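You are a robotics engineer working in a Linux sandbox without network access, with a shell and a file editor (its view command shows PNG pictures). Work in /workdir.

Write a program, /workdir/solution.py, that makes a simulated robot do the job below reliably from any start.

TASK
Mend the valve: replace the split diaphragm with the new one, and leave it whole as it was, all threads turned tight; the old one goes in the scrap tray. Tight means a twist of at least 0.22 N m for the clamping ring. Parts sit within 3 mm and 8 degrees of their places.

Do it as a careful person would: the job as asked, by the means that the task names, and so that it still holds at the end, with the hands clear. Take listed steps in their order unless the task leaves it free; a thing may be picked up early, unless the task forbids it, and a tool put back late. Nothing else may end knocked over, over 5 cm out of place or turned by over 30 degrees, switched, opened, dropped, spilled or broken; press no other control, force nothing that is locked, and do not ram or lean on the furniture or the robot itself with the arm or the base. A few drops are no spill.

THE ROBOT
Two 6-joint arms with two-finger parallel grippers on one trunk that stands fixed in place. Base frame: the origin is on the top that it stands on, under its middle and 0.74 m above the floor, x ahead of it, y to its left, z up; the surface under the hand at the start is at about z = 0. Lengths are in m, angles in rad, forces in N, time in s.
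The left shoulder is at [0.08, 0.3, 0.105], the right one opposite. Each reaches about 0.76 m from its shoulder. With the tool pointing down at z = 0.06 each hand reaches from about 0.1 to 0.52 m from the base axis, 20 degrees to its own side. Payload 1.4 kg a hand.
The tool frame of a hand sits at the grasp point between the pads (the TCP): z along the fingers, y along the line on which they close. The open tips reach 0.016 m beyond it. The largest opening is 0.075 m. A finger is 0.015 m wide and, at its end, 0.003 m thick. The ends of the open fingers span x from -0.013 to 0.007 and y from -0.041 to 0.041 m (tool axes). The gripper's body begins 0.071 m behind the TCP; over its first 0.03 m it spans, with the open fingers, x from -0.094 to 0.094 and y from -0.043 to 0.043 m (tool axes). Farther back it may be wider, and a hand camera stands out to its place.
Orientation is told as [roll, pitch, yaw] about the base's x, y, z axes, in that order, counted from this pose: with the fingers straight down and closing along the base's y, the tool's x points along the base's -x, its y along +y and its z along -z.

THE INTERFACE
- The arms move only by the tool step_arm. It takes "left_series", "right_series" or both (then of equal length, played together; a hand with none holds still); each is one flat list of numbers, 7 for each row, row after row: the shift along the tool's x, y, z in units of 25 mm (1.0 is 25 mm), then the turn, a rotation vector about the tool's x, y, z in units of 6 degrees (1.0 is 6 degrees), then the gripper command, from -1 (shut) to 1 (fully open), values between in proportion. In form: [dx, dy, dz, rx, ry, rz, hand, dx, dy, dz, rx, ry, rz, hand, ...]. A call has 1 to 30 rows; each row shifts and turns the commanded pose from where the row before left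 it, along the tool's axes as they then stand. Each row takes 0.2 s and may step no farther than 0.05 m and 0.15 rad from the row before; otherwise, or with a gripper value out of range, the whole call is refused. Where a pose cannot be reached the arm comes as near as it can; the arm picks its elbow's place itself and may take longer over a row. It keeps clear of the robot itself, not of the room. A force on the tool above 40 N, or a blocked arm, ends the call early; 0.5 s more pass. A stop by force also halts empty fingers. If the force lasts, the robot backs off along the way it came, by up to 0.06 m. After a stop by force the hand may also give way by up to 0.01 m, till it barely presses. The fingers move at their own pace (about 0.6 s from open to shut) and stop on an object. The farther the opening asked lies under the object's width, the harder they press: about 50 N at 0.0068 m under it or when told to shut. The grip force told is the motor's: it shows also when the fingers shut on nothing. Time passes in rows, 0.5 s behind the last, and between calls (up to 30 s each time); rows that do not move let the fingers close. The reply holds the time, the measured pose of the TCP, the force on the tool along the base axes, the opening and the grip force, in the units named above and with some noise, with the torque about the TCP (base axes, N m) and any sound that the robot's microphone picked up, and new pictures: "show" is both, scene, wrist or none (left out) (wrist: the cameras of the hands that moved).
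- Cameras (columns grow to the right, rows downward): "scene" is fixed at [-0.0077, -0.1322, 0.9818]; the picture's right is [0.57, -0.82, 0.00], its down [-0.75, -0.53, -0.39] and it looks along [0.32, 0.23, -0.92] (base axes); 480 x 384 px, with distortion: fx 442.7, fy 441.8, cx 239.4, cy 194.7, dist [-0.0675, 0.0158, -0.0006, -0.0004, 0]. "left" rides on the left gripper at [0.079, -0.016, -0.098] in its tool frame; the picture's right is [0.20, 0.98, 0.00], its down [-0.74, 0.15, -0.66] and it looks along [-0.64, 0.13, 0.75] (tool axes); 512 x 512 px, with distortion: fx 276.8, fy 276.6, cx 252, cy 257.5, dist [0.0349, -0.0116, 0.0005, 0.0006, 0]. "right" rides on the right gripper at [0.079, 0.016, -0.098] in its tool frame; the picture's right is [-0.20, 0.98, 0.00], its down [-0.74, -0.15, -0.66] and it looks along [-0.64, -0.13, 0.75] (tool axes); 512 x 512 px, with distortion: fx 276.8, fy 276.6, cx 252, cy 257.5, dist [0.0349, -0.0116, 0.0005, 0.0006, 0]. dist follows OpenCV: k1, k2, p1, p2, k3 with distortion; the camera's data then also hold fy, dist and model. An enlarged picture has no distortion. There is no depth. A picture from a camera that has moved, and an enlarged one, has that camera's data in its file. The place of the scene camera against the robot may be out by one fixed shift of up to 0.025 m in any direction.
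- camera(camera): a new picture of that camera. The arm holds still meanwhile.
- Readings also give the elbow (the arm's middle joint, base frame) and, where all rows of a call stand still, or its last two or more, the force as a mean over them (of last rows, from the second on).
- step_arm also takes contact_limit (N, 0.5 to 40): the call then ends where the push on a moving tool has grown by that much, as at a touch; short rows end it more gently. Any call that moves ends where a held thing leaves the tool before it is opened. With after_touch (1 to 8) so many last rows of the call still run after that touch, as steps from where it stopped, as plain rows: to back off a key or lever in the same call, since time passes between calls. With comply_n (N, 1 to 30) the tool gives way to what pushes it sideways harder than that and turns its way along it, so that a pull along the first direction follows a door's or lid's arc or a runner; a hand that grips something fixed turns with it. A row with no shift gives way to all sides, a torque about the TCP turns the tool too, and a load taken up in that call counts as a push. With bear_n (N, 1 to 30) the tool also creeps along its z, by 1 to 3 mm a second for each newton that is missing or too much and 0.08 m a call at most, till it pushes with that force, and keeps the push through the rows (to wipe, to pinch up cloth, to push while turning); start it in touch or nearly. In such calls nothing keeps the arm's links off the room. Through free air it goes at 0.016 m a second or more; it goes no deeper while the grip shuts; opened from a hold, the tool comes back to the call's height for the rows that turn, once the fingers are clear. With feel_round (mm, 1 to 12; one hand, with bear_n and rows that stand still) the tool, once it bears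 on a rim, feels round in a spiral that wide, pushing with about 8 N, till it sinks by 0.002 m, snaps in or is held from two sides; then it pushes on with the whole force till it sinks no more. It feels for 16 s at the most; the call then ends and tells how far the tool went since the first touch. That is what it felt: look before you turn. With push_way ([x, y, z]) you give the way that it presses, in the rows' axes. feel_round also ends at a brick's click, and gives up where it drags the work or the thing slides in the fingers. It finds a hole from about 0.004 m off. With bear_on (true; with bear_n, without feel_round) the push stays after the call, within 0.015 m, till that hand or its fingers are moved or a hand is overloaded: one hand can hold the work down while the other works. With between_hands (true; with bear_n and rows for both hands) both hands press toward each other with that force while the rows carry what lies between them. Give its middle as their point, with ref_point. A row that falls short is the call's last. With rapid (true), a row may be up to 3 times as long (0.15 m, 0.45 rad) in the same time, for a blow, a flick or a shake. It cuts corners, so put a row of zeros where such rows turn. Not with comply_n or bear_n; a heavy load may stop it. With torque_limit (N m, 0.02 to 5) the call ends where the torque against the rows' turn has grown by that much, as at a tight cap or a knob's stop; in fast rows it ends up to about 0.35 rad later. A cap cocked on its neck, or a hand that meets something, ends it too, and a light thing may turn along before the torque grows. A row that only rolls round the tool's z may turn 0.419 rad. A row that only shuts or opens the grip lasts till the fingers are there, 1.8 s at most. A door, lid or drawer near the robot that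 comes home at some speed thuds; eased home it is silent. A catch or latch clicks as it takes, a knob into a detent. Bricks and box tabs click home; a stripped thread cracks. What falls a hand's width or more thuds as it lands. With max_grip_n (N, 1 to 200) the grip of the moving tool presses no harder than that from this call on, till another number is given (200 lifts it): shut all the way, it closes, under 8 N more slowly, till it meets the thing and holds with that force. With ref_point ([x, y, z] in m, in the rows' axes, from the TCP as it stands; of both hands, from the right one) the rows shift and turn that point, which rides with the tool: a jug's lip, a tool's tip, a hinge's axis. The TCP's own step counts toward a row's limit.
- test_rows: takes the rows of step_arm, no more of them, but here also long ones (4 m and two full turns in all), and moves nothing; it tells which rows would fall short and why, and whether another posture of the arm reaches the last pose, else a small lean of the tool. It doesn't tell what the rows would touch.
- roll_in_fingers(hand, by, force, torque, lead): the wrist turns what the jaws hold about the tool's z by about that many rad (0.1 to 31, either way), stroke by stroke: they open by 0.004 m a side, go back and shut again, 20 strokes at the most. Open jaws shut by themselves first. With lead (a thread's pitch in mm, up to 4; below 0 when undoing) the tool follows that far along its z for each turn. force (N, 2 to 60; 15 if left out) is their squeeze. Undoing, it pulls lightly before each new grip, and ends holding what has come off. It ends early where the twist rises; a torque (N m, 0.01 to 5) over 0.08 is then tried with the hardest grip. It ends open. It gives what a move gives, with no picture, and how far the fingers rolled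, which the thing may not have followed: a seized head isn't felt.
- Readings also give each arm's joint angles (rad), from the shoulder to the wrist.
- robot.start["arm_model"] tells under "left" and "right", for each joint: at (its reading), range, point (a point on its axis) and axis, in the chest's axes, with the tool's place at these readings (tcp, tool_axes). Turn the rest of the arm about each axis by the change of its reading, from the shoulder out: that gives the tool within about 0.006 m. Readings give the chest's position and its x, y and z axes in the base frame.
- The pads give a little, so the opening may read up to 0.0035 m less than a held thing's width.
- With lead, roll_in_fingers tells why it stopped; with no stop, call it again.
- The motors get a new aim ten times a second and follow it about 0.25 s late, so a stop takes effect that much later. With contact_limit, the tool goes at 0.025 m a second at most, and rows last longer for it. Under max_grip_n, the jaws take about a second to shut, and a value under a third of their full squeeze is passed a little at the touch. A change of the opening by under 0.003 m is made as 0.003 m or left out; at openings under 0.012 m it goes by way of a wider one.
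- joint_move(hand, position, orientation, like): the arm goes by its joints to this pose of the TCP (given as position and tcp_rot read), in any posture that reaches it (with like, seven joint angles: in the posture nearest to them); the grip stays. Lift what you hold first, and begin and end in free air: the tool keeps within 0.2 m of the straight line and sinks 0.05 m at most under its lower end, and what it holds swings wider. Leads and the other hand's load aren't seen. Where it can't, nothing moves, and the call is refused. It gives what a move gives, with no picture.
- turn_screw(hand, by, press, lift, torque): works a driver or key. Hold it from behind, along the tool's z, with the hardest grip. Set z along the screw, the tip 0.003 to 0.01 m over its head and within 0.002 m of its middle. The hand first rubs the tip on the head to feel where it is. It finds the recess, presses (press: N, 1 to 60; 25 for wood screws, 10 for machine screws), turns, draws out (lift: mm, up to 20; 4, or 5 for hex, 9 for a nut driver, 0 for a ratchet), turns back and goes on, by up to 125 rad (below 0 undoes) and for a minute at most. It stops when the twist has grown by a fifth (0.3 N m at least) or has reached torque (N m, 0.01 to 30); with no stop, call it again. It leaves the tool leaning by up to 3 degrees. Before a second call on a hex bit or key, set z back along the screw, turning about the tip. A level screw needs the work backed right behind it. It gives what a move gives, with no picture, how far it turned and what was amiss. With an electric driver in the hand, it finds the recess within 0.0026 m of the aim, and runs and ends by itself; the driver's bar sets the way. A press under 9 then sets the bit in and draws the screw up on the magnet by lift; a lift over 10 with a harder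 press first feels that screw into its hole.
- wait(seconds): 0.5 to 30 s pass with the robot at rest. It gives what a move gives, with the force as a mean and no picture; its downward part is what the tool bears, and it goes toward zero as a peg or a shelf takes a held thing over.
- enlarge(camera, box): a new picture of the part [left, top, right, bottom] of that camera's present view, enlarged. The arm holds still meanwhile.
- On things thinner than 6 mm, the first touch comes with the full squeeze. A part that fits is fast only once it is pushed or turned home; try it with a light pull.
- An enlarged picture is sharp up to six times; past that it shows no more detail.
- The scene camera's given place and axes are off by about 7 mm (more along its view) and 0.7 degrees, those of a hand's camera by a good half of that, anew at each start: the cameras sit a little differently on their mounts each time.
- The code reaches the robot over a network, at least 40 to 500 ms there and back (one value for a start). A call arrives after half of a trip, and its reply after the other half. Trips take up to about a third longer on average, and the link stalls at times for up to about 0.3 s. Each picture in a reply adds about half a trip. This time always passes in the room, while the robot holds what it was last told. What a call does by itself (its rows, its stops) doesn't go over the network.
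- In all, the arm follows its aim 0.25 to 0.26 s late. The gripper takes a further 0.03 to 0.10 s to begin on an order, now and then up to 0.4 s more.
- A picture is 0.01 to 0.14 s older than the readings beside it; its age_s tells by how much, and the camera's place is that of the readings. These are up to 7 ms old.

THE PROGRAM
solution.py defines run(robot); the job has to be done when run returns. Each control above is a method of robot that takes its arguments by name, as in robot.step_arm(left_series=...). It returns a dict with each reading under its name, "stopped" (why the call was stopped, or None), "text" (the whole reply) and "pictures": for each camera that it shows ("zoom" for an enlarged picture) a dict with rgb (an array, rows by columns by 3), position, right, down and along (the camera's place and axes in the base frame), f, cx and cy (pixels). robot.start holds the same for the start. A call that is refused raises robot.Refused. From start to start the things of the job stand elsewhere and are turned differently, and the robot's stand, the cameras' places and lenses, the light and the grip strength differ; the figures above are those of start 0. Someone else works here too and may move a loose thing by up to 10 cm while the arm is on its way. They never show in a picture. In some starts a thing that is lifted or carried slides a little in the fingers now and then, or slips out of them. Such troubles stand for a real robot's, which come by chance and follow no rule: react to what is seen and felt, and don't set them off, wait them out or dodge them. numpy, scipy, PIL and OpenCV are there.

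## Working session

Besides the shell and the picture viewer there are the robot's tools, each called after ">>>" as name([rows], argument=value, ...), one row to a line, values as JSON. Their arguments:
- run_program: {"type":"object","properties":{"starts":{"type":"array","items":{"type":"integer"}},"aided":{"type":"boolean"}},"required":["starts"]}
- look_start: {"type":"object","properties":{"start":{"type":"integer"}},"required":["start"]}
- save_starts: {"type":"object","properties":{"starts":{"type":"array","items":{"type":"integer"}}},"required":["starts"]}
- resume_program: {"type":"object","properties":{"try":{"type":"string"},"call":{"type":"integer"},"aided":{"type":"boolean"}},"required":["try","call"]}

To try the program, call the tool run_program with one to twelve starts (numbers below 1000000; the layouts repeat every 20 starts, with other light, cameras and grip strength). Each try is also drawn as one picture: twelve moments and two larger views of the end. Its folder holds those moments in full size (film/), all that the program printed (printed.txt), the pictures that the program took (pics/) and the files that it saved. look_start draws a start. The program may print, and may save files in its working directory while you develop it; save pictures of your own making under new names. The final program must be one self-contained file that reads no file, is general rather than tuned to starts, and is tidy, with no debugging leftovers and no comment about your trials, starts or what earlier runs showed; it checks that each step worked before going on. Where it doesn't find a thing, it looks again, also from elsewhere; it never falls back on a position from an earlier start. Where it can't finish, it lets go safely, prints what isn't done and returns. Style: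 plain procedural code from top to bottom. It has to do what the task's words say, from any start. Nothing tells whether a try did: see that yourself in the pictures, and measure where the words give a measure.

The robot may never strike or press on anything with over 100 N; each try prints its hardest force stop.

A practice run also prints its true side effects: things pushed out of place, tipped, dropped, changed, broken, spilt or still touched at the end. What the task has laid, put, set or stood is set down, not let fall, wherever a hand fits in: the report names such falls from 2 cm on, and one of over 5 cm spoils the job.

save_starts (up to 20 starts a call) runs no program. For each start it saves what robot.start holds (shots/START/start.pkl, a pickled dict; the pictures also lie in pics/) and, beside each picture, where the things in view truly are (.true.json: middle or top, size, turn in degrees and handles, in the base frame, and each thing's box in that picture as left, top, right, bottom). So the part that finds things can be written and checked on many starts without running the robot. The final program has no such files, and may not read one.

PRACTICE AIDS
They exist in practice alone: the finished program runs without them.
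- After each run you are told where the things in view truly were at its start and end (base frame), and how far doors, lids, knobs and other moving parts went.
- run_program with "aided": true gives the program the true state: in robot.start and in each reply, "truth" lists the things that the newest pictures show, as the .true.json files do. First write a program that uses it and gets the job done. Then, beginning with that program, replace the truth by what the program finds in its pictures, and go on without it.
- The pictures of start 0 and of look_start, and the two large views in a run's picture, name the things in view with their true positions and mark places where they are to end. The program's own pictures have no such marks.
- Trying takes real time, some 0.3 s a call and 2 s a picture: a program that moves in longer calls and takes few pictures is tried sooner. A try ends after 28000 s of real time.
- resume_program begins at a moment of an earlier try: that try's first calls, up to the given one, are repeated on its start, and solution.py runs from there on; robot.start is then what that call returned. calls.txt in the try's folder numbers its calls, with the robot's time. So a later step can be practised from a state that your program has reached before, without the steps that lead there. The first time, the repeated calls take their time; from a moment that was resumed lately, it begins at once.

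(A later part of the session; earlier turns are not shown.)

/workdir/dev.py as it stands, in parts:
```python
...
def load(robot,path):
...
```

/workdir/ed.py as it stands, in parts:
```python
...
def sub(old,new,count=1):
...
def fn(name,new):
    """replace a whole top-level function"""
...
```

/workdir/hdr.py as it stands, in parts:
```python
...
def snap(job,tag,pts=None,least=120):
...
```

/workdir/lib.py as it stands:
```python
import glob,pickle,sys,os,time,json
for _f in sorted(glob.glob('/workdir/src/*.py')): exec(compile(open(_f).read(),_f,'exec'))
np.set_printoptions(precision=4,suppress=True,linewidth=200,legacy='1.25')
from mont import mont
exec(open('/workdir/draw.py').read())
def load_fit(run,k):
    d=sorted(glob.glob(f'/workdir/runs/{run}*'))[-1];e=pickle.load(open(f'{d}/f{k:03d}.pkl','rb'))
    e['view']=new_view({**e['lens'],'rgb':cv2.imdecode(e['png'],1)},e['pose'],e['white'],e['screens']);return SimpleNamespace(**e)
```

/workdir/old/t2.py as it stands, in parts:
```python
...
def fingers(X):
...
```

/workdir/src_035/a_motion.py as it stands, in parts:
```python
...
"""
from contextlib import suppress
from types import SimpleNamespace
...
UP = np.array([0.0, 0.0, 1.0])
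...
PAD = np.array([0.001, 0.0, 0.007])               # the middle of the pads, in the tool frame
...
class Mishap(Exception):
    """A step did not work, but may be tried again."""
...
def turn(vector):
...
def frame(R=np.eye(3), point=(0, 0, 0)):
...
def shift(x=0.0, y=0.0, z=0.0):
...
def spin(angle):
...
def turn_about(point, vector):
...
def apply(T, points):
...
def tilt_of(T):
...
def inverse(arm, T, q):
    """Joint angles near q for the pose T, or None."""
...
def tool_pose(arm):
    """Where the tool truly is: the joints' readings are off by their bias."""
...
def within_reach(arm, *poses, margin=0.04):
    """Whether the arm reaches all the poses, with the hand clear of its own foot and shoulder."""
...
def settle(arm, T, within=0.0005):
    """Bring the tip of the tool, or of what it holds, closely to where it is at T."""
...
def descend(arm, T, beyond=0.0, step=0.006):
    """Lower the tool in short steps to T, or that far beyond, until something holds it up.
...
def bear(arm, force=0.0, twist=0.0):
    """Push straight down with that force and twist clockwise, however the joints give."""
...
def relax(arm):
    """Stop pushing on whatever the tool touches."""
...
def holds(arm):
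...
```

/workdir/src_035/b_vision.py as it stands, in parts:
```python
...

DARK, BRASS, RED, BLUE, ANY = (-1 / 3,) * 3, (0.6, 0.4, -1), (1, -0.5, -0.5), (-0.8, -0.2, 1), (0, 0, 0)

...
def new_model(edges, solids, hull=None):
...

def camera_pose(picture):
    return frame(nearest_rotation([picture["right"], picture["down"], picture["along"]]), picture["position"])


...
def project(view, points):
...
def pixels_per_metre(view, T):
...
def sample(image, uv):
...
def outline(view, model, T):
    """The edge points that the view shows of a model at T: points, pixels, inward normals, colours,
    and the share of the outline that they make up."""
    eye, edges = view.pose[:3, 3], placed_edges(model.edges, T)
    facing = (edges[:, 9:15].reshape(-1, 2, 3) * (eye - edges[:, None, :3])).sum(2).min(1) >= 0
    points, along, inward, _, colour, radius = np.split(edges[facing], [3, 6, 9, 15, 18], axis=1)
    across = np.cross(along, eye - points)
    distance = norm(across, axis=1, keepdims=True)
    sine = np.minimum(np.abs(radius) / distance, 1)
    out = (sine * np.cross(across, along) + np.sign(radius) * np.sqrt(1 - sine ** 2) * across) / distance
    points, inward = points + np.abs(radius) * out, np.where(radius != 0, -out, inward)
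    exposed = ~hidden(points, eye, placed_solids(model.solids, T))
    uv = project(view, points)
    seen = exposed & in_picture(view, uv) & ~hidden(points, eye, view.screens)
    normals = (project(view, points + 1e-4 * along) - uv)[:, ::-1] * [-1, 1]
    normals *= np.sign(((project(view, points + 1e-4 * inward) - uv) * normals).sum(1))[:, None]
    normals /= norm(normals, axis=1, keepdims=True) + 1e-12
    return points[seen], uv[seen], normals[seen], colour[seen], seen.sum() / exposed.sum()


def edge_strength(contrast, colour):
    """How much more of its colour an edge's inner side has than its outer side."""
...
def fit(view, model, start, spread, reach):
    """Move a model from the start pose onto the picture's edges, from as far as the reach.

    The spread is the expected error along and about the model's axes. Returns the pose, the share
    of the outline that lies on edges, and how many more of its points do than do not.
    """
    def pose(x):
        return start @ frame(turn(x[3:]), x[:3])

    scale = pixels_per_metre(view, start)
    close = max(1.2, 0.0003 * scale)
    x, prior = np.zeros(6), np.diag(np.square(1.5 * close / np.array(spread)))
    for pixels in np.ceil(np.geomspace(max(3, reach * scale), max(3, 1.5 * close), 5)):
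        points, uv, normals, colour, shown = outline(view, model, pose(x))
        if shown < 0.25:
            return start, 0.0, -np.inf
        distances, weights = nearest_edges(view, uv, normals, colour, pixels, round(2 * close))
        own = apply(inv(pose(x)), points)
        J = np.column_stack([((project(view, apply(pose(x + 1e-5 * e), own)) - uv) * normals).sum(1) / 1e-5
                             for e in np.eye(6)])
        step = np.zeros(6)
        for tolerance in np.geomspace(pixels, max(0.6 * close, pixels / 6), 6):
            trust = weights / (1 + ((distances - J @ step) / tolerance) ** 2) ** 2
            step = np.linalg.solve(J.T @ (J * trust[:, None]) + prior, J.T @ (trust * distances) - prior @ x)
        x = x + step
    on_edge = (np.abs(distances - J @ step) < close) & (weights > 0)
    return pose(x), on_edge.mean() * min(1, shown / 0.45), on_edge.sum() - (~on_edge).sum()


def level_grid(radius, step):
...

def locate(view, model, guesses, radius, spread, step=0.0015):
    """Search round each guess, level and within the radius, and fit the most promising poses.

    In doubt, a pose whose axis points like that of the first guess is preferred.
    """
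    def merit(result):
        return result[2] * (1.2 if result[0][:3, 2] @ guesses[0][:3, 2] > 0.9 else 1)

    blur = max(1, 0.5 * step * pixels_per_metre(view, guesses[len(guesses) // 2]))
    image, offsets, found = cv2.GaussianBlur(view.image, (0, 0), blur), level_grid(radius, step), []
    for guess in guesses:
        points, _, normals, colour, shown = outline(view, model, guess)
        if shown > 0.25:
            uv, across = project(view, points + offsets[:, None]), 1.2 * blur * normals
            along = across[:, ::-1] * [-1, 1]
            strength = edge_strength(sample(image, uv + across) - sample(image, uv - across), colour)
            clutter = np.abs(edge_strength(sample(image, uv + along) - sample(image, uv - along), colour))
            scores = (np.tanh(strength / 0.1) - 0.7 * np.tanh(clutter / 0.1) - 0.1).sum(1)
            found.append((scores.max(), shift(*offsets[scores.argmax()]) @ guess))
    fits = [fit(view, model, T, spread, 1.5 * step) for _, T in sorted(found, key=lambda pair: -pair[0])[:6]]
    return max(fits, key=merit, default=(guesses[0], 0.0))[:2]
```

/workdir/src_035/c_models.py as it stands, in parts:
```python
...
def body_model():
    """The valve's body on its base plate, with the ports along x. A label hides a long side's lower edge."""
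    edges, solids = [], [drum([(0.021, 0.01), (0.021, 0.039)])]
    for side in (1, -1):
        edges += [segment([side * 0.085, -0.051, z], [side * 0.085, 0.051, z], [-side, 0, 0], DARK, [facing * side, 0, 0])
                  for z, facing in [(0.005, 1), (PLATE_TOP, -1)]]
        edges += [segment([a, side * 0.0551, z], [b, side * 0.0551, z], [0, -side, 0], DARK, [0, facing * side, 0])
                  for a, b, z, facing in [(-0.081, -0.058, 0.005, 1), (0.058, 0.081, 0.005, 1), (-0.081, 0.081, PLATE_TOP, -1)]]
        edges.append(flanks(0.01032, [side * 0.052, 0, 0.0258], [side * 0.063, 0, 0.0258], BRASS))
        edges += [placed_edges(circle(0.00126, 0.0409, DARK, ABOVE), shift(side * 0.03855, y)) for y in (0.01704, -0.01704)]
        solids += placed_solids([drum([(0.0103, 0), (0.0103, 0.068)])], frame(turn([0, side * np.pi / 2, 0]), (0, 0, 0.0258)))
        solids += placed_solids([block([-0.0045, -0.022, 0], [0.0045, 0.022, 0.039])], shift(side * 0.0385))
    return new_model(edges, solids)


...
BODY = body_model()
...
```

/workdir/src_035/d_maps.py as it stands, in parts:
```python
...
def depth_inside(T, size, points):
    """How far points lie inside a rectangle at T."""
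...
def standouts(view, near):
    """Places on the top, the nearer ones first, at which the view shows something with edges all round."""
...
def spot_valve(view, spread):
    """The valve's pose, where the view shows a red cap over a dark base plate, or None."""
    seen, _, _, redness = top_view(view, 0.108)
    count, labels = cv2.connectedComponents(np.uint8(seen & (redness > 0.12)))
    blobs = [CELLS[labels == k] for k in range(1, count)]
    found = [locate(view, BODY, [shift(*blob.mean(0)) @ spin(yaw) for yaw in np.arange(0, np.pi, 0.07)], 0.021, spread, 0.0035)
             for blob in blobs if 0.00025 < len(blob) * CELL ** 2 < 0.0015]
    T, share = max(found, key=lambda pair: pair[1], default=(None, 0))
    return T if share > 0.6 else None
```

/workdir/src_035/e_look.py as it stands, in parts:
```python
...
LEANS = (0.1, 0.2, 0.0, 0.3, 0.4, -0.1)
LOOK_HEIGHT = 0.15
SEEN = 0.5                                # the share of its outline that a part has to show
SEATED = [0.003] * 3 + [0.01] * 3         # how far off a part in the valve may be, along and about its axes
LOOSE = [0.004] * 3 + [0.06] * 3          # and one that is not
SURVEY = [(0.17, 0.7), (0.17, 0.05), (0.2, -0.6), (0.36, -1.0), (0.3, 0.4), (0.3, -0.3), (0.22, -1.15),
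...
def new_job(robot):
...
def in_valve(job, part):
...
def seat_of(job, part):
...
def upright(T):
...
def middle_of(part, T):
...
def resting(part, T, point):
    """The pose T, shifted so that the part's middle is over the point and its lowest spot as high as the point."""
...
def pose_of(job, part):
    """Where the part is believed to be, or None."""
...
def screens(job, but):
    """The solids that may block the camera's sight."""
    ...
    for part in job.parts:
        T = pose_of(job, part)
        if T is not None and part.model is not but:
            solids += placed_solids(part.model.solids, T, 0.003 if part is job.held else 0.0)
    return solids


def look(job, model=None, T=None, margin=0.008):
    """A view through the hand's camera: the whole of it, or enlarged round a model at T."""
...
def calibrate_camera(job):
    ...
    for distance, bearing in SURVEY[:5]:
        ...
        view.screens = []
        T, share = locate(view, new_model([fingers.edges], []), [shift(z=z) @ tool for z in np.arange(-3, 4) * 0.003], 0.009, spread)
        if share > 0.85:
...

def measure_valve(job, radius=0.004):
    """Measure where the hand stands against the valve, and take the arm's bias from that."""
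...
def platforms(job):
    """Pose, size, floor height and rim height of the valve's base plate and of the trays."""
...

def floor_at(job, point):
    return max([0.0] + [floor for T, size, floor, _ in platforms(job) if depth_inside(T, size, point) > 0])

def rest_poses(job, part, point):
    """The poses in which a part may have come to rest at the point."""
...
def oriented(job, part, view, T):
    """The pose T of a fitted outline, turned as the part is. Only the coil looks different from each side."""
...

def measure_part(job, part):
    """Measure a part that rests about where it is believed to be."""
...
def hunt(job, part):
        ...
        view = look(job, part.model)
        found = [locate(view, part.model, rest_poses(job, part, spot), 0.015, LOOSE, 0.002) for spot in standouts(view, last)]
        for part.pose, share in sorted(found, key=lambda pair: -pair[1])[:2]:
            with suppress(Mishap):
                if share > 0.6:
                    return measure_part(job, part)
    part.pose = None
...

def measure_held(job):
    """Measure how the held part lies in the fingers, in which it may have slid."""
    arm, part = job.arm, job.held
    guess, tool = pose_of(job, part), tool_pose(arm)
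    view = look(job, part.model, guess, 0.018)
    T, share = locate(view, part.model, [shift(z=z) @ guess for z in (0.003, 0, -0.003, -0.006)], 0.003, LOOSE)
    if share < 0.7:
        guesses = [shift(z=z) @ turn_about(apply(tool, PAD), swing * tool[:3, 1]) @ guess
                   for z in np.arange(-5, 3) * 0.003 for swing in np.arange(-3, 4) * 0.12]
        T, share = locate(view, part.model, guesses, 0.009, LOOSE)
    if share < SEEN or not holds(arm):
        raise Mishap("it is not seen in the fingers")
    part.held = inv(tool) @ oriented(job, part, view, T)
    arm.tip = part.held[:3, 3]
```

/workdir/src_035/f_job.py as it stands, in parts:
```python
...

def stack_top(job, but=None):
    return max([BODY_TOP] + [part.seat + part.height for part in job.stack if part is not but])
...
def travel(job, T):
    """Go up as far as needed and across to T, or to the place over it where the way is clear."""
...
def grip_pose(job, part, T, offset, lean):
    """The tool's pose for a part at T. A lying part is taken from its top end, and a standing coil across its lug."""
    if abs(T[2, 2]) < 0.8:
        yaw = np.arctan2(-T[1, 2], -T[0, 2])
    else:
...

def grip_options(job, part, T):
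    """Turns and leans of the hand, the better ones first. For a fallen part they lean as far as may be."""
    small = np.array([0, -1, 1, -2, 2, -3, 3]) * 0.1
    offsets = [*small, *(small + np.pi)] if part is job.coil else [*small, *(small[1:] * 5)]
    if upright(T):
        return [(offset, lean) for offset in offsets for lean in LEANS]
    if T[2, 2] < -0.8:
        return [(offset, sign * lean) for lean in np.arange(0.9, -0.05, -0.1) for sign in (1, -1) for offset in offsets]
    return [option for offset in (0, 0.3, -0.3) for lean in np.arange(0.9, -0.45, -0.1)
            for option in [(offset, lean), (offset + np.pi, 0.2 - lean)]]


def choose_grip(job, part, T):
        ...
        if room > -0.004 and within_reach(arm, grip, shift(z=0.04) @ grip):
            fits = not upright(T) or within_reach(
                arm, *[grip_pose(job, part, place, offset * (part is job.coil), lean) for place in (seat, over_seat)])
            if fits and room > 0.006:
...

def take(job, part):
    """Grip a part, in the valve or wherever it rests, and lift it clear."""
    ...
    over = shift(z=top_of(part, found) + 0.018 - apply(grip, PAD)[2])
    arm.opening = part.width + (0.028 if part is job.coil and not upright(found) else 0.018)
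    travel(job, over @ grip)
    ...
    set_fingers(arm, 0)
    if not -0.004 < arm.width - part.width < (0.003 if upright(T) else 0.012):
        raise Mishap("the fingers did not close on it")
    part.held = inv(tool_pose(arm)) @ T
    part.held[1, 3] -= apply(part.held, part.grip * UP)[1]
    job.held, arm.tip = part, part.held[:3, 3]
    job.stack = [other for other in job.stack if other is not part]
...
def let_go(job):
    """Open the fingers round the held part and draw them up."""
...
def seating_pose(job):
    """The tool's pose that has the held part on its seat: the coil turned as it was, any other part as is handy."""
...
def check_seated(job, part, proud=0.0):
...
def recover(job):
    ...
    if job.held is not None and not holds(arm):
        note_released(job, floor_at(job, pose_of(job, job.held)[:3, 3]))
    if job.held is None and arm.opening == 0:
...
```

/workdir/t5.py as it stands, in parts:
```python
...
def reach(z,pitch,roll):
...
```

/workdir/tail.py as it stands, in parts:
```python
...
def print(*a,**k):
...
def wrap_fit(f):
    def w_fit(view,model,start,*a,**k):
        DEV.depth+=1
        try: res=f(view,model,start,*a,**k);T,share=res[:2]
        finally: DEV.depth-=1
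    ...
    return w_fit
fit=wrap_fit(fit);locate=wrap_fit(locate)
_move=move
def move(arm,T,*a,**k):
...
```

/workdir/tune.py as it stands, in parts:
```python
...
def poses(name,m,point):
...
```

View /workdir/v/a.png

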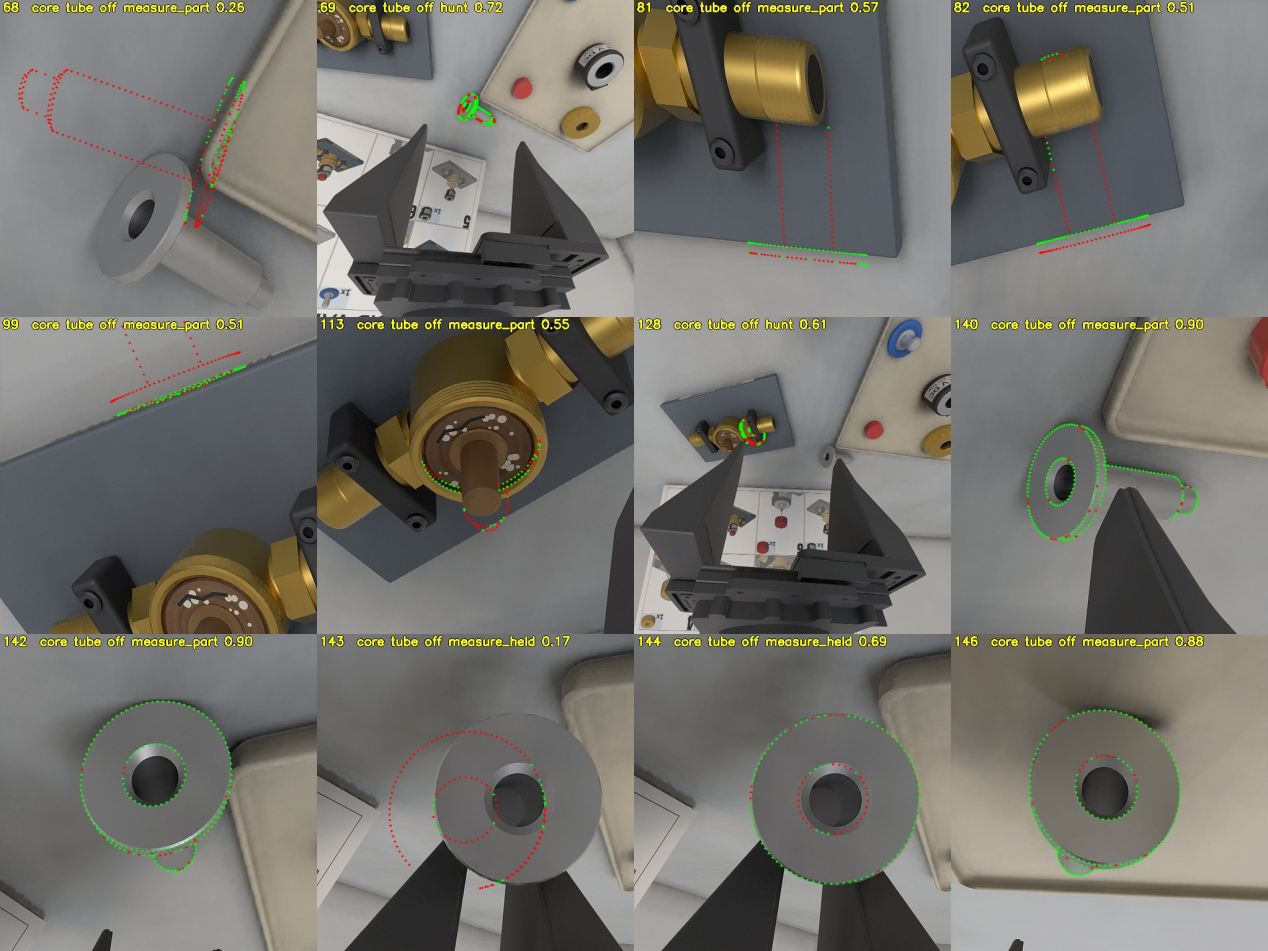

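```bash
cd /workdir && cat > /tmp/e.py <<'E'
from ed import *
# ---- vision
sub('''    normals /= norm(normals, axis=1, keepdims=True) + 1e-12
    return points[seen], uv[seen], normals[seen], colour[seen], seen.sum() / exposed.sum()''',
'''    normals /= norm(normals, axis=1, keepdims=True) + 1e-12
    cells = np.round(uv[seen] / max(2, 0.0013 * pixels_per_metre(view, T))) @ [1, 1000]
    apart = np.flatnonzero(seen)[np.unique(cells, return_index=True)[1]]
    return points[apart], uv[apart], normals[apart], colour[apart], seen.sum() / exposed.sum()''')
sub('''    """The edge points that the view shows of a model at T: points, pixels, inward normals, colours,
    and the share of the outline that they make up."""''','''    """The edge points that the view shows of a model at T, thinned out where they crowd.

    Returns the points, their pixels, inward normals and colours, and the share of the outline that is in sight.
    """''')
fn('locate','''
def locate(view, model, guesses, radius, spread, step=0.0015):
    """Search round each guess, level and within the radius, and return the best fit of the most promising poses."""
    blur = max(1, 0.5 * step * pixels_per_metre(view, guesses[len(guesses) // 2]))
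    image, offsets, found = cv2.GaussianBlur(view.image, (0, 0), blur), level_grid(radius, step), []
    for guess in guesses:
        points, _, normals, colour, shown = outline(view, model, guess)
        if shown > 0.25:
            uv, across = project(view, points + offsets[:, None]), 1.2 * blur * normals
            along = across[:, ::-1] * [-1, 1]
            strength = edge_strength(sample(image, uv + across) - sample(image, uv - across), colour)
            clutter = np.abs(edge_strength(sample(image, uv + along) - sample(image, uv - along), colour))
            scores = (np.tanh(strength / 0.1) - 0.7 * np.tanh(clutter / 0.1) - 0.1).sum(1)
            found.append((scores.max(), shift(*offsets[scores.argmax()]) @ guess))
    fits = [fit(view, model, T, spread, 1.5 * step) for _, T in sorted(found, key=lambda pair: -pair[0])[:6]]
    return max(fits, key=lambda found: found.score, default=Fit(guesses[0], 0.0, -np.inf))
''')
sub('from contextlib import suppress','from collections import namedtuple\nfrom contextlib import suppress')
sub('''def camera_pose(picture):''','''# A fit has the share of the outline that lies on edges, and as its score how many more of its points do than do not.
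Fit = namedtuple("Fit", "pose share score")


def camera_pose(picture):''')
sub('''    The spread is the expected error along and about the model's axes. Returns the pose, the share
    of the outline that lies on edges, and how many more of its points do than do not.
''','''    The spread is the expected error along and about the model's axes.
''')
sub('return start, 0.0, -np.inf','return Fit(start, 0.0, -np.inf)')
sub('return pose(x), on_edge.mean() * min(1, shown / 0.45), on_edge.sum() - (~on_edge).sum()','return Fit(pose(x), on_edge.mean() * min(1, shown / 0.45), on_edge.sum() - (~on_edge).sum())')
sub('DARK, BRASS, RED, BLUE, ANY = (-1 / 3,) * 3, (0.6, 0.4, -1), (1, -0.5, -0.5), (-0.8, -0.2, 1), (0, 0, 0)',
    'DARK, SLATE, BRASS = (-1 / 3,) * 3, (-1.2, -0.2, 0.9), (0.6, 0.4, -1)\nRED, BLUE, ANY = (1, -0.5, -0.5), (-0.8, -0.2, 1), (0, 0, 0)')
sub('[-side, 0, 0], DARK, [facing * side, 0, 0])','[-side, 0, 0], SLATE, [facing * side, 0, 0])[::3]')
sub('[0, -side, 0], DARK, [0, facing * side, 0])','[0, -side, 0], SLATE, [0, facing * side, 0])[::3]')
sub('''    T, share = max(found, key=lambda pair: pair[1], default=(None, 0))
    return T if share > 0.6 else None''','''    best = max(found, key=lambda found: found.share, default=Fit(None, 0.0, 0))
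    return best.pose if best.share > 0.6 else None''')
# ---- looking
sub('T, share = locate(view, new_model([fingers.edges], [])','T, share, _ = locate(view, new_model([fingers.edges], [])')
sub('''SEEN = 0.5  ''','''SEEN = 0.55 ''')
sub('''SEATED = [0.003] * 3 + [0.01] * 3         # how far off a part in the valve may be, along and about its axes
LOOSE = [0.004] * 3 + [0.06] * 3          # and one that is not''','''FIRM = [0.003] * 3 + [0.01] * 3           # how far off a known pose may be, along and about its axes
LOOSE = [0.005] * 3 + [0.08] * 3          # and a guessed one''')
fn('measure_valve','''
def measure_valve(job):
    """Measure where the hand stands against the valve, and take the arm's bias from that."""
    def closely(T):
        return locate(view, BODY, [T @ shift(z=z) for z in (0, -0.004, 0.004)], 0.006, FIRM, 0.001)

    arm, view = job.arm, look(job, BODY, job.valve, 0.014)
    best = closely(job.valve)
    if best.share < 0.9:
        guesses = [job.valve @ shift(z=z) @ spin(yaw) for z in (-0.01, 0, 0.01) for yaw in np.arange(-3, 4) * 0.04]
        best = max(best, closely(locate(view, BODY, guesses, 0.025, LOOSE, 0.003).pose), key=lambda found: found.score)
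    camera = inv(best.pose) @ view.pose
    q = inverse(arm, job.valve @ camera @ inv(job.mount), arm.q + arm.bias)
    if best.share < 0.65 or q is None:
        raise Mishap("the valve is not seen where it was")
    arm.bias = q - arm.q
    return arm.q.copy(), camera
''')
fn('rest_poses','''
def rest_poses(part, point, steepest=np.pi):
    """The poses in which a part may have come to rest on the point, free or leaning on something."""
    leaning = [tilt for tilt in np.arange(0.3, 3, 0.3) if np.abs(np.subtract(part.tilts, tilt)).min() > 0.17]
    return [resting(part, spin(yaw) @ frame(turn([tilt, 0, 0])), point) for tilt in [*part.tilts, *leaning] if tilt <= steepest
            for yaw in np.linspace(0, 2 * np.pi, 1 + int(22 * np.sin(tilt)), endpoint=False)]


def on_floor(job, point):
    """The point's place on the top, or on the base plate or in the tray that is there."""
    floors = [floor for T, size, floor, _ in platforms(job) if depth_inside(T, size, point) > 0]
    return np.r_[point[:2], max(floors, default=0.0)]


def come_to_rest(part, T, within=np.pi):
    """The pose T, tipped about the part's middle to the nearest tilt at which it rests free, if that is within reach."""
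    change = min((tilt - tilt_of(T) for tilt in part.tilts), key=abs)
    hinge = np.cross(UP, T[:3, 2]) / max(1e-6, np.sin(tilt_of(T)))
    return turn_about(middle_of(part, T), hinge * change * (abs(change) < within)) @ T


def recognise(view, part, believed, others, radius):
    """Fit a part in one of the believed poses, unless it fits clearly better in one of the others."""
    firm, loose = locate(view, part.model, believed, radius, FIRM), locate(view, part.model, others, radius, LOOSE)
    return loose if loose.score > 1.2 * firm.score + 4 else firm
''')
fn('floor_at','')
fn('measure_part','''
def measure_part(job, part, least=SEEN):
    """Measure a part that rests about where it is believed to be."""
    guess = come_to_rest(part, pose_of(job, part), 0.15)
    if in_valve(job, part):
        believed = [shift(z=z) @ seat_of(job, part) for z in (0, 0.003, 0.006, 0.009)]
        others, radius = rest_poses(part, believed[1][:3, 3], 0.7), 0.006
    else:
        believed, others, radius = [guess], rest_poses(part, on_floor(job, middle_of(part, guess))), 0.012
    view = look(job, part.model, guess, radius + 0.01)
    T, share, _ = recognise(view, part, believed, others, radius)
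    if share < least:
        raise Mishap("it is not seen where it was")
    part.pose = oriented(job, part, view, T)
    return part.pose
''')
sub('''        found = [locate(view, part.model, rest_poses(job, part, spot), 0.015, LOOSE, 0.002) for spot in standouts(view, last)]
        for part.pose, share in sorted(found, key=lambda pair: -pair[1])[:2]:
            with suppress(Mishap):
                if share > 0.6:
                    return measure_part(job, part)''','''        fits = [locate(view, part.model, rest_poses(part, on_floor(job, spot)), 0.015, LOOSE, 0.002) for spot in standouts(view, last)]
        for part.pose, share, _ in sorted(fits, key=lambda found: -found.score)[:4]:
            with suppress(Mishap):
                if share > 0.6:
                    return measure_part(job, part, 0.7)''')
fn('measure_held','''
def measure_held(job):
    """Measure how the held part lies in the fingers, in which it may have slid or swung."""
    arm, part = job.arm, job.held
    guess, tool = pose_of(job, part), tool_pose(arm)
    slid = [shift(z=z) @ guess for z in np.arange(-4, 2) * 0.003]
    swung = [turn_about(apply(tool, PAD), swing * tool[:3, 1]) @ T for T in slid for swing in np.arange(-4, 5) * 0.12]
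    view = look(job, part.model, guess, 0.018)
    T, share, _ = recognise(view, part, slid, swung, 0.006)
    if share < SEEN or not holds(arm):
        raise Mishap("it is not seen in the fingers")
    part.held = inv(tool) @ oriented(job, part, view, T)
    arm.tip = part.held[:3, 3]
''')
# ---- job
sub('''    if abs(T[2, 2]) < 0.8:
        yaw = np.arctan2(-T[1, 2], -T[0, 2])''','''    if abs(T[2, 2]) < PLUMB:
        yaw = np.arctan2(-T[1, 2], -T[0, 2])''')
sub('''def stack_top(job, but=None):''','''PLUMB = np.cos(0.2)           # a part whose axis is steeper than this stands, upright or upside down


def stack_top(job, but=None):''')
sub('''    """The tool's pose for a part at T. A lying part is taken from its top end, and a standing coil across its lug."""''','''    """The tool's pose for a part at T. A fallen part is taken from its top end, and a standing coil across its lug."""''')
fn('grip_options','''
def grip_options(job, part, T):
    """Turns and leans of the hand, the better ones first. The hand leans as nearly as it can with a fallen part."""
    small, leans = np.array([0, -1, 1, -2, 2, -3, 3]) * 0.1, np.arange(0.9, -0.95, -0.1)
    offsets = [*small, *(small + np.pi)] if part is job.coil else [*small, *(small[1:] * 5)]
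    if T[2, 2] > PLUMB:
        return [(offset, lean) for offset in offsets for lean in LEANS]
    if T[2, 2] < -PLUMB:
        return [(offset, lean) for lean in sorted(leans, key=lambda lean: -abs(lean + 0.01)) for offset in offsets]
    return [option for offset in (0, 0.3, -0.3) for lean in sorted(leans[:14], key=lambda lean: abs(lean - tilt_of(T)))
            for option in [(offset, lean), (offset + np.pi, 0.2 - lean)]]
''')
sub('''            fits = not upright(T) or within_reach(
                arm, *[grip_pose(job, part, place, offset * (part is job.coil), lean) for place in (seat, over_seat)])''',
'''            fits = T[2, 2] < PLUMB or within_reach(arm, *[grip_pose(job, part, place, offset * (part is job.coil), lean + slack)
                                                          for place in (seat, over_seat) for slack in (-0.04, 0.04)])''')
sub('''    arm.opening = part.width + (0.028 if part is job.coil and not upright(found) else 0.018)''','''    arm.opening = part.width + (0.028 if part is job.coil and found[2, 2] < PLUMB else 0.018)''')
sub('''(0.003 if upright(T) else 0.012):''','''(0.003 if T[2, 2] > PLUMB else 0.012):''')
sub('''    part.held = inv(tool_pose(arm)) @ T
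    part.held[1, 3] -= apply(part.held, part.grip * UP)[1]
''','''    part.held = between_pads(inv(tool_pose(arm)) @ T)
''')
sub('''def take(job, part):''','''def between_pads(held):
    """A part's pose in the tool frame, once the pads have squared and centred it."""
    pinch = apply(held, apply(inv(held), PAD)[2] * UP)
    return shift(y=-pinch[1]) @ turn_about(pinch, np.cross([0, held[1, 2], 0], held[:3, 2])) @ held


def take(job, part):''')
sub('''    T = pose_of(job, part)
    tilt = min(part.tilts, key=lambda tilt: abs(tilt - tilt_of(T)))
    righted = frame(turn(np.cross(UP, T[:3, 2]) / max(1e-6, np.sin(tilt_of(T))) * (tilt - tilt_of(T)))) @ T
    part.pose = resting(part, righted, np.r_[middle_of(part, T)[:2], height])
''','''    T = pose_of(job, part)
    part.pose = resting(part, come_to_rest(part, T), np.r_[middle_of(part, T)[:2], height])
''')
sub('floor_at(job, pose_of(job, job.held)[:3, 3])','on_floor(job, pose_of(job, job.held)[:3, 3])[2]')
fn('put_on','''
def snap_on(arm):
    """Push the held cap down, harder and harder, until it is heard to snap."""
    for force in (12, 16, 20, 25):
        if "snap" not in arm.heard:
            bear(arm, force)
    return "snap" in arm.heard


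def put_on(job):
    """Lower the held part onto its seat in the valve. The ring stays proud on its thread, and the cap on its catch."""
    arm, part = job.arm, job.held
    entry = shift(z=stack_top(job) - part.seat + 0.005)
    proud = 0.007 if part is job.ring else 0.003 if part is job.cap else 0.0
    for x, y in [(0, 0), (0, 0), (1, 0), (-1, 0), (0, 1), (0, -1)]:
        travel(job, seating_pose(job))
        measure_held(job)
        measure_valve(job)
        T, arm.heard = shift(0.001 * x, 0.001 * y) @ seating_pose(job), ""
        move(arm, entry @ T, speed=0.04)
        settle(arm, entry @ T, 0.0005)
        if descend(arm, T, beyond=0.007) < proud + 0.003 and (part is not job.cap or snap_on(arm)):
            let_go(job)
            return check_seated(job, part, 0.007 if part is job.ring else 0.0)
        relax(arm)
    raise Mishap("it does not go onto its seat")
''')
sub("res=f(view,model,start,*a,**k);T,share=res[:2]","res=f(view,model,start,*a,**k);T,share=res[:2]") if 0 else None
E
./py /tmp/e.py && python lint.py && sed -i 's/^fit=wrap_fit(fit);locate=wrap_fit(locate)/fit=wrap_fit(fit);locate=wrap_fit(locate);recognise=wrap_fit(recognise)/; s/cv2.imwrite(f.f{DEV.k:03d}.jpg.,draw(view,model,T,/cv2.imwrite(f"f{DEV.k:03d}.jpg",draw(view,getattr(model,"model",model),T,/' tail.py && grep -n "imwrite\|wrap_fit(" tail.py | cut -c1-170
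```

```text
unused []
lines 1595 longest 145 over 125: 23
35:def wrap_fit(f):
43:            cv2.imwrite(f"f{DEV.k:03d}.jpg",draw(view,getattr(model,"model",model),T,f'{DEV.k} {DEV.stage.replace("the ","")[-14:]} {c.split("<")[0][:13]} {share:.2f}'
47:fit=wrap_fit(fit);locate=wrap_fit(locate);recognise=wrap_fit(recognise)
62:    cv2.imwrite(f'f{DEV.k:03d}.jpg',draw(view,None,None,f'{DEV.k} {name}'))
```

```bash
cd /workdir && cat > /tmp/ev.py <<'E'
# re-run measure_part / measure_held on logged pictures
from lib import *
import re
from multiprocessing import Pool
st=pickle.load(open('/workdir/shots/0/start.pkl','rb'))
job=new_job(SimpleNamespace(start=st))
names={'cap':'cap','coil':'coil','ring':'ring','core':'tube','split':'old','new':'new'}
def one(a):
    cv2.setNumThreads(1)
    r,k=a;d=sorted(glob.glob(f'/workdir/runs/{r}*'))[-1];e=load_fit(r,k)
    if not e.by.startswith(('measure_part','measure_held')) or 'look the valve' in e.stage: return
    je=pickle.load(open(d+'/end.pkl','rb'))[2];job.valve,job.tray,job.scrap=je.valve,je.tray,je.scrap
    part=getattr(job,[v for n,v in names.items() if n in e.stage][0]);t=time.time()
    if e.by.startswith('measure_held'):
        if abs(e.guess[2,2]-e.T[2,2])>0.03 : return
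        tool=e.pose@inv(e.mount);guess=shift(z=-0.003)@e.guess
        slid = [shift(z=z) @ guess for z in np.arange(-4, 2) * 0.003]
        swung = [turn_about(apply(tool, PAD), swing * tool[:3, 1]) @ T for T in slid for swing in np.arange(-4, 5) * 0.12]
        args=slid,swung,0.006;kind='held'
    elif norm(e.guess[:2,3]-job.valve[:2,3])<0.003:
        believed=[shift(z=z)@e.guess for z in (0,.003,.006,.009)];args=believed,rest_poses(part,believed[1][:3,3],0.7),0.006;kind='valve'
    else:
        g=come_to_rest(part,e.guess,0.15);args=[g],rest_poses(part,on_floor(job,middle_of(part,g))),0.012;kind='loose'
    firm,loose=locate(e.view,part.model,args[0],args[2],FIRM),locate(e.view,part.model,args[1],args[2],LOOSE)
    b=loose if loose.score>1.2*firm.score+4 else firm
    return r,k,part.name[:5],kind,e.share,firm.share,firm.score,loose.share,loose.score,b is loose,tilt_of(e.T),tilt_of(b.pose),norm(middle_of(part,b.pose)-middle_of(part,e.T))*1000,time.time()-t
todo=[(r,int(f[-7:-4])) for r in sys.argv[1:] for f in sorted(glob.glob(sorted(glob.glob(f'/workdir/runs/{r}*'))[-1]+'/f*.pkl'))]
res=[x for x in Pool(2).map(one,todo,4) if x]
S={}
for x in res:
    if x[9] or x[5]<0.65 or x[12]>2: print(x[0][4:],*x[1:4],'old %.2f firm %.2f %.0f loose %.2f %.0f %s tilt %.2f->%.2f moved %.1f'%x[4:13])
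    else: S.setdefault(x[2:4],[]).append([x[5],x[8]/max(1,x[6]),x[13]])
for k,v in sorted(S.items()): v=np.array(v);print(k,len(v),'share min/med',v[:,0].min().round(2),np.median(v[:,0]).round(2),'ratio max',v[:,1].max().round(2),'t',v[:,2].mean().round(1))
E
time ./py /tmp/ev.py 034_start3 035_start9 035_start12 035_start14 035_start18
```

```text
start3 62 split valve old 0.83 firm 0.78 81 loose 0.78 84 False tilt 0.00->0.00 moved 4.2
start3 83 ring loose old 0.08 firm 0.05 -186 loose 0.18 -96 True tilt 1.57->1.75 moved 6.4
start3 115 cap loose old 0.72 firm 0.60 19 loose 0.80 40 True tilt 3.11->0.03 moved 0.3
start3 116 cap loose old 0.94 firm 0.68 28 loose 0.93 48 True tilt 0.00->0.00 moved 0.1
start3 119 cap loose old 0.87 firm 0.66 30 loose 0.89 51 True tilt 0.01->0.03 moved 0.1
start9 63 split valve old 0.79 firm 0.79 86 loose 0.70 60 False tilt 0.00->0.00 moved 2.6
start9 64 split held old 0.92 firm 0.65 24 loose 0.63 20 False tilt 0.00->0.00 moved 5.8
start9 81 ring loose old 0.66 firm 0.61 46 loose 0.68 72 True tilt 0.03->0.04 moved 0.0
start9 110 cap valve old 0.57 firm 0.58 10 loose 0.69 20 True tilt 0.00->0.31 moved 2.6
start12 62 core  loose old 0.90 firm 0.77 112 loose 0.91 165 True tilt 0.01->0.01 moved 0.1
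start12 67 split held old 0.69 firm 0.65 23 loose 0.69 30 False tilt 0.08->0.01 moved 5.2
start12 69 split held old 0.93 firm 0.72 37 loose 0.94 75 True tilt 0.30->0.31 moved 0.1
start12 79 core  loose old 0.91 firm 0.78 115 loose 0.92 172 True tilt 0.01->0.01 moved 0.1
start14 70 new d loose old 0.18 firm 0.25 -40 loose 0.40 -16 True tilt 2.00->0.89 moved 13.7
start14 83 new d loose old 0.74 firm 0.40 -17 loose 0.92 131 True tilt 2.06->0.60 moved 16.1
start14 84 new d loose old 0.58 firm 0.33 -30 loose 0.97 141 True tilt 2.14->0.61 moved 15.8
start14 85 new d loose old 0.65 firm 0.25 -43 loose 0.98 137 True tilt 2.15->0.61 moved 13.8
start14 86 new d loose old 0.72 firm 0.21 -51 loose 0.99 141 True tilt 2.09->0.60 moved 17.1
start14 87 new d loose old 0.17 firm 0.05 -49 loose 0.80 48 True tilt 1.99->0.57 moved 17.0
start14 88 new d loose old 0.62 firm 0.28 -37 loose 0.95 136 True tilt 2.23->0.61 moved 17.1
start14 89 new d loose old 0.28 firm 0.03 -54 loose 0.82 46 True tilt 2.01->0.57 moved 16.1
start14 90 new d loose old 0.79 firm 0.75 41 loose 0.94 133 True tilt 2.25->0.61 moved 20.0
start14 91 new d loose old 0.80 firm 0.21 -46 loose 0.96 115 True tilt 1.96->0.60 moved 14.9
start14 92 new d loose old 0.59 firm 0.24 -46 loose 0.98 138 True tilt 2.15->0.60 moved 15.4
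start14 93 new d loose old 0.33 firm 0.17 -42 loose 0.96 111 True tilt 2.07->0.60 moved 12.2
start14 94 new d loose old 0.71 firm 0.29 -35 loose 0.97 144 True tilt 2.26->0.61 moved 18.3
start14 95 new d loose old 0.60 firm 0.22 -50 loose 1.00 116 True tilt 2.14->0.61 moved 13.9
start14 96 new d loose old 0.60 firm 0.26 -47 loose 0.99 147 True tilt 2.13->0.60 moved 15.5
start14 97 new d loose old 0.31 firm 0.18 -41 loose 0.96 113 True tilt 2.07->0.60 moved 12.3
start14 98 new d loose old 0.70 firm 0.30 -35 loose 0.97 139 True tilt 2.24->0.61 moved 17.8
start14 99 new d loose old 0.33 firm 0.05 -65 loose 0.96 106 True tilt 1.98->0.60 moved 10.7
start14 100 new d loose old 0.82 firm 0.70 32 loose 0.95 134 True tilt 2.26->0.61 moved 19.7
start14 101 new d loose old 0.61 firm 0.20 -45 loose 0.99 113 True tilt 2.15->0.61 moved 14.6
start18 68 core  loose old 0.26 firm 0.11 -157 loose 0.31 -59 True tilt 1.80->3.00 moved 28.0
start18 81 core  loose old 0.57 firm 0.45 -11 loose 0.37 -41 False tilt 1.98->1.98 moved 11.7
start18 82 core  loose old 0.51 firm 0.23 -68 loose 0.38 -27 True tilt 2.10->2.11 moved 4.5
start18 83 core  loose old 0.53 firm 0.39 -23 loose 0.33 -33 False tilt 2.11->2.11 moved 0.0
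start18 84 core  loose old 0.51 firm 0.40 -21 loose 0.39 -24 False tilt 2.11->2.11 moved 3.0
start18 85 core  loose old 0.51 firm 0.37 -29 loose 0.40 -29 True tilt 2.12->1.55 moved 7.0
start18 86 core  loose old 0.40 firm 0.38 -26 loose 0.35 -29 False tilt 2.12->2.12 moved 1.2
start18 99 core  loose old 0.51 firm 0.46 -11 loose 0.10 -54 False tilt 1.63->1.65 moved 1.5
start18 100 core  loose old 0.42 firm 0.20 -113 loose 0.24 -86 True tilt 1.96->1.91 moved 4.2
start18 113 core  loose old 0.55 firm 0.37 -22 loose 0.49 -1 True tilt 1.89->1.80 moved 8.2
start18 114 core  loose old 0.35 firm 0.34 -43 loose 0.50 0 True tilt 1.89->2.11 moved 16.9
start18 127 core  loose old 0.35 firm 0.34 -33 loose 0.62 20 True tilt 1.89->2.27 moved 16.7
start18 143 core  held old 0.17 firm 0.65 36 loose 0.73 54 True tilt 1.81->2.01 moved 17.7
start18 145 core  held old 0.71 firm 0.61 26 loose 0.88 91 True tilt 1.83->1.81 moved 2.3
start18 146 core  loose old 0.88 firm 0.52 7 loose 0.91 125 True tilt 1.81->1.81 moved 0.0
start18 162 core  loose old 0.77 firm 0.78 104 loose 0.69 63 False tilt 1.78->1.81 moved 2.6
start18 164 core  held old 0.75 firm 0.79 69 loose 0.83 88 True tilt 0.23->0.32 moved 2.1
start18 166 core  loose old 0.89 firm 0.82 129 loose 0.82 127 False tilt 0.02->0.01 moved 3.2
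('cap', 'held') 18 share min/med 0.97 1.0 ratio max 1.09 t 0.3
('cap', 'loose') 14 share min/med 0.83 0.88 ratio max 1.23 t 0.7
('cap', 'valve') 13 share min/med 0.83 0.88 ratio max 1.21 t 0.2
('coil', 'held') 19 share min/med 0.78 0.81 ratio max 1.03 t 0.6
('coil', 'loose') 15 share min/med 0.82 0.88 ratio max 1.17 t 1.7
('coil', 'valve') 21 share min/med 0.75 0.88 ratio max 1.22 t 0.5
('core ', 'held') 18 share min/med 0.84 0.94 ratio max 1.03 t 0.6
('core ', 'loose') 14 share min/med 0.71 0.8 ratio max 1.18 t 1.6
('core ', 'valve') 14 share min/med 0.92 0.97 ratio max 1.01 t 0.4
('new d', 'held') 9 share min/med 0.96 0.99 ratio max 1.01 t 0.4
('new d', 'loose') 20 share min/med 0.94 0.97 ratio max 1.03 t 1.2
('new d', 'valve') 4 share min/med 0.83 0.85 ratio max 1.0 t 0.4
('ring', 'held') 19 share min/med 0.89 0.92 ratio max 1.03 t 0.6
('ring', 'loose') 17 share min/med 0.71 0.83 ratio max 1.21 t 1.7
('ring', 'valve') 18 share min/med 0.65 0.77 ratio max 1.08 t 0.4
('split', 'held') 7 share min/med 0.92 0.99 ratio max 1.03 t 0.5
('split', 'loose') 5 share min/med 0.93 0.95 ratio max 0.97 t 1.2
('split', 'valve') 8 share min/med 0.77 0.83 ratio max 1.01 t 0.4
real	2m7.710s
user	4m10.316s
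sys	0m0.778s
```

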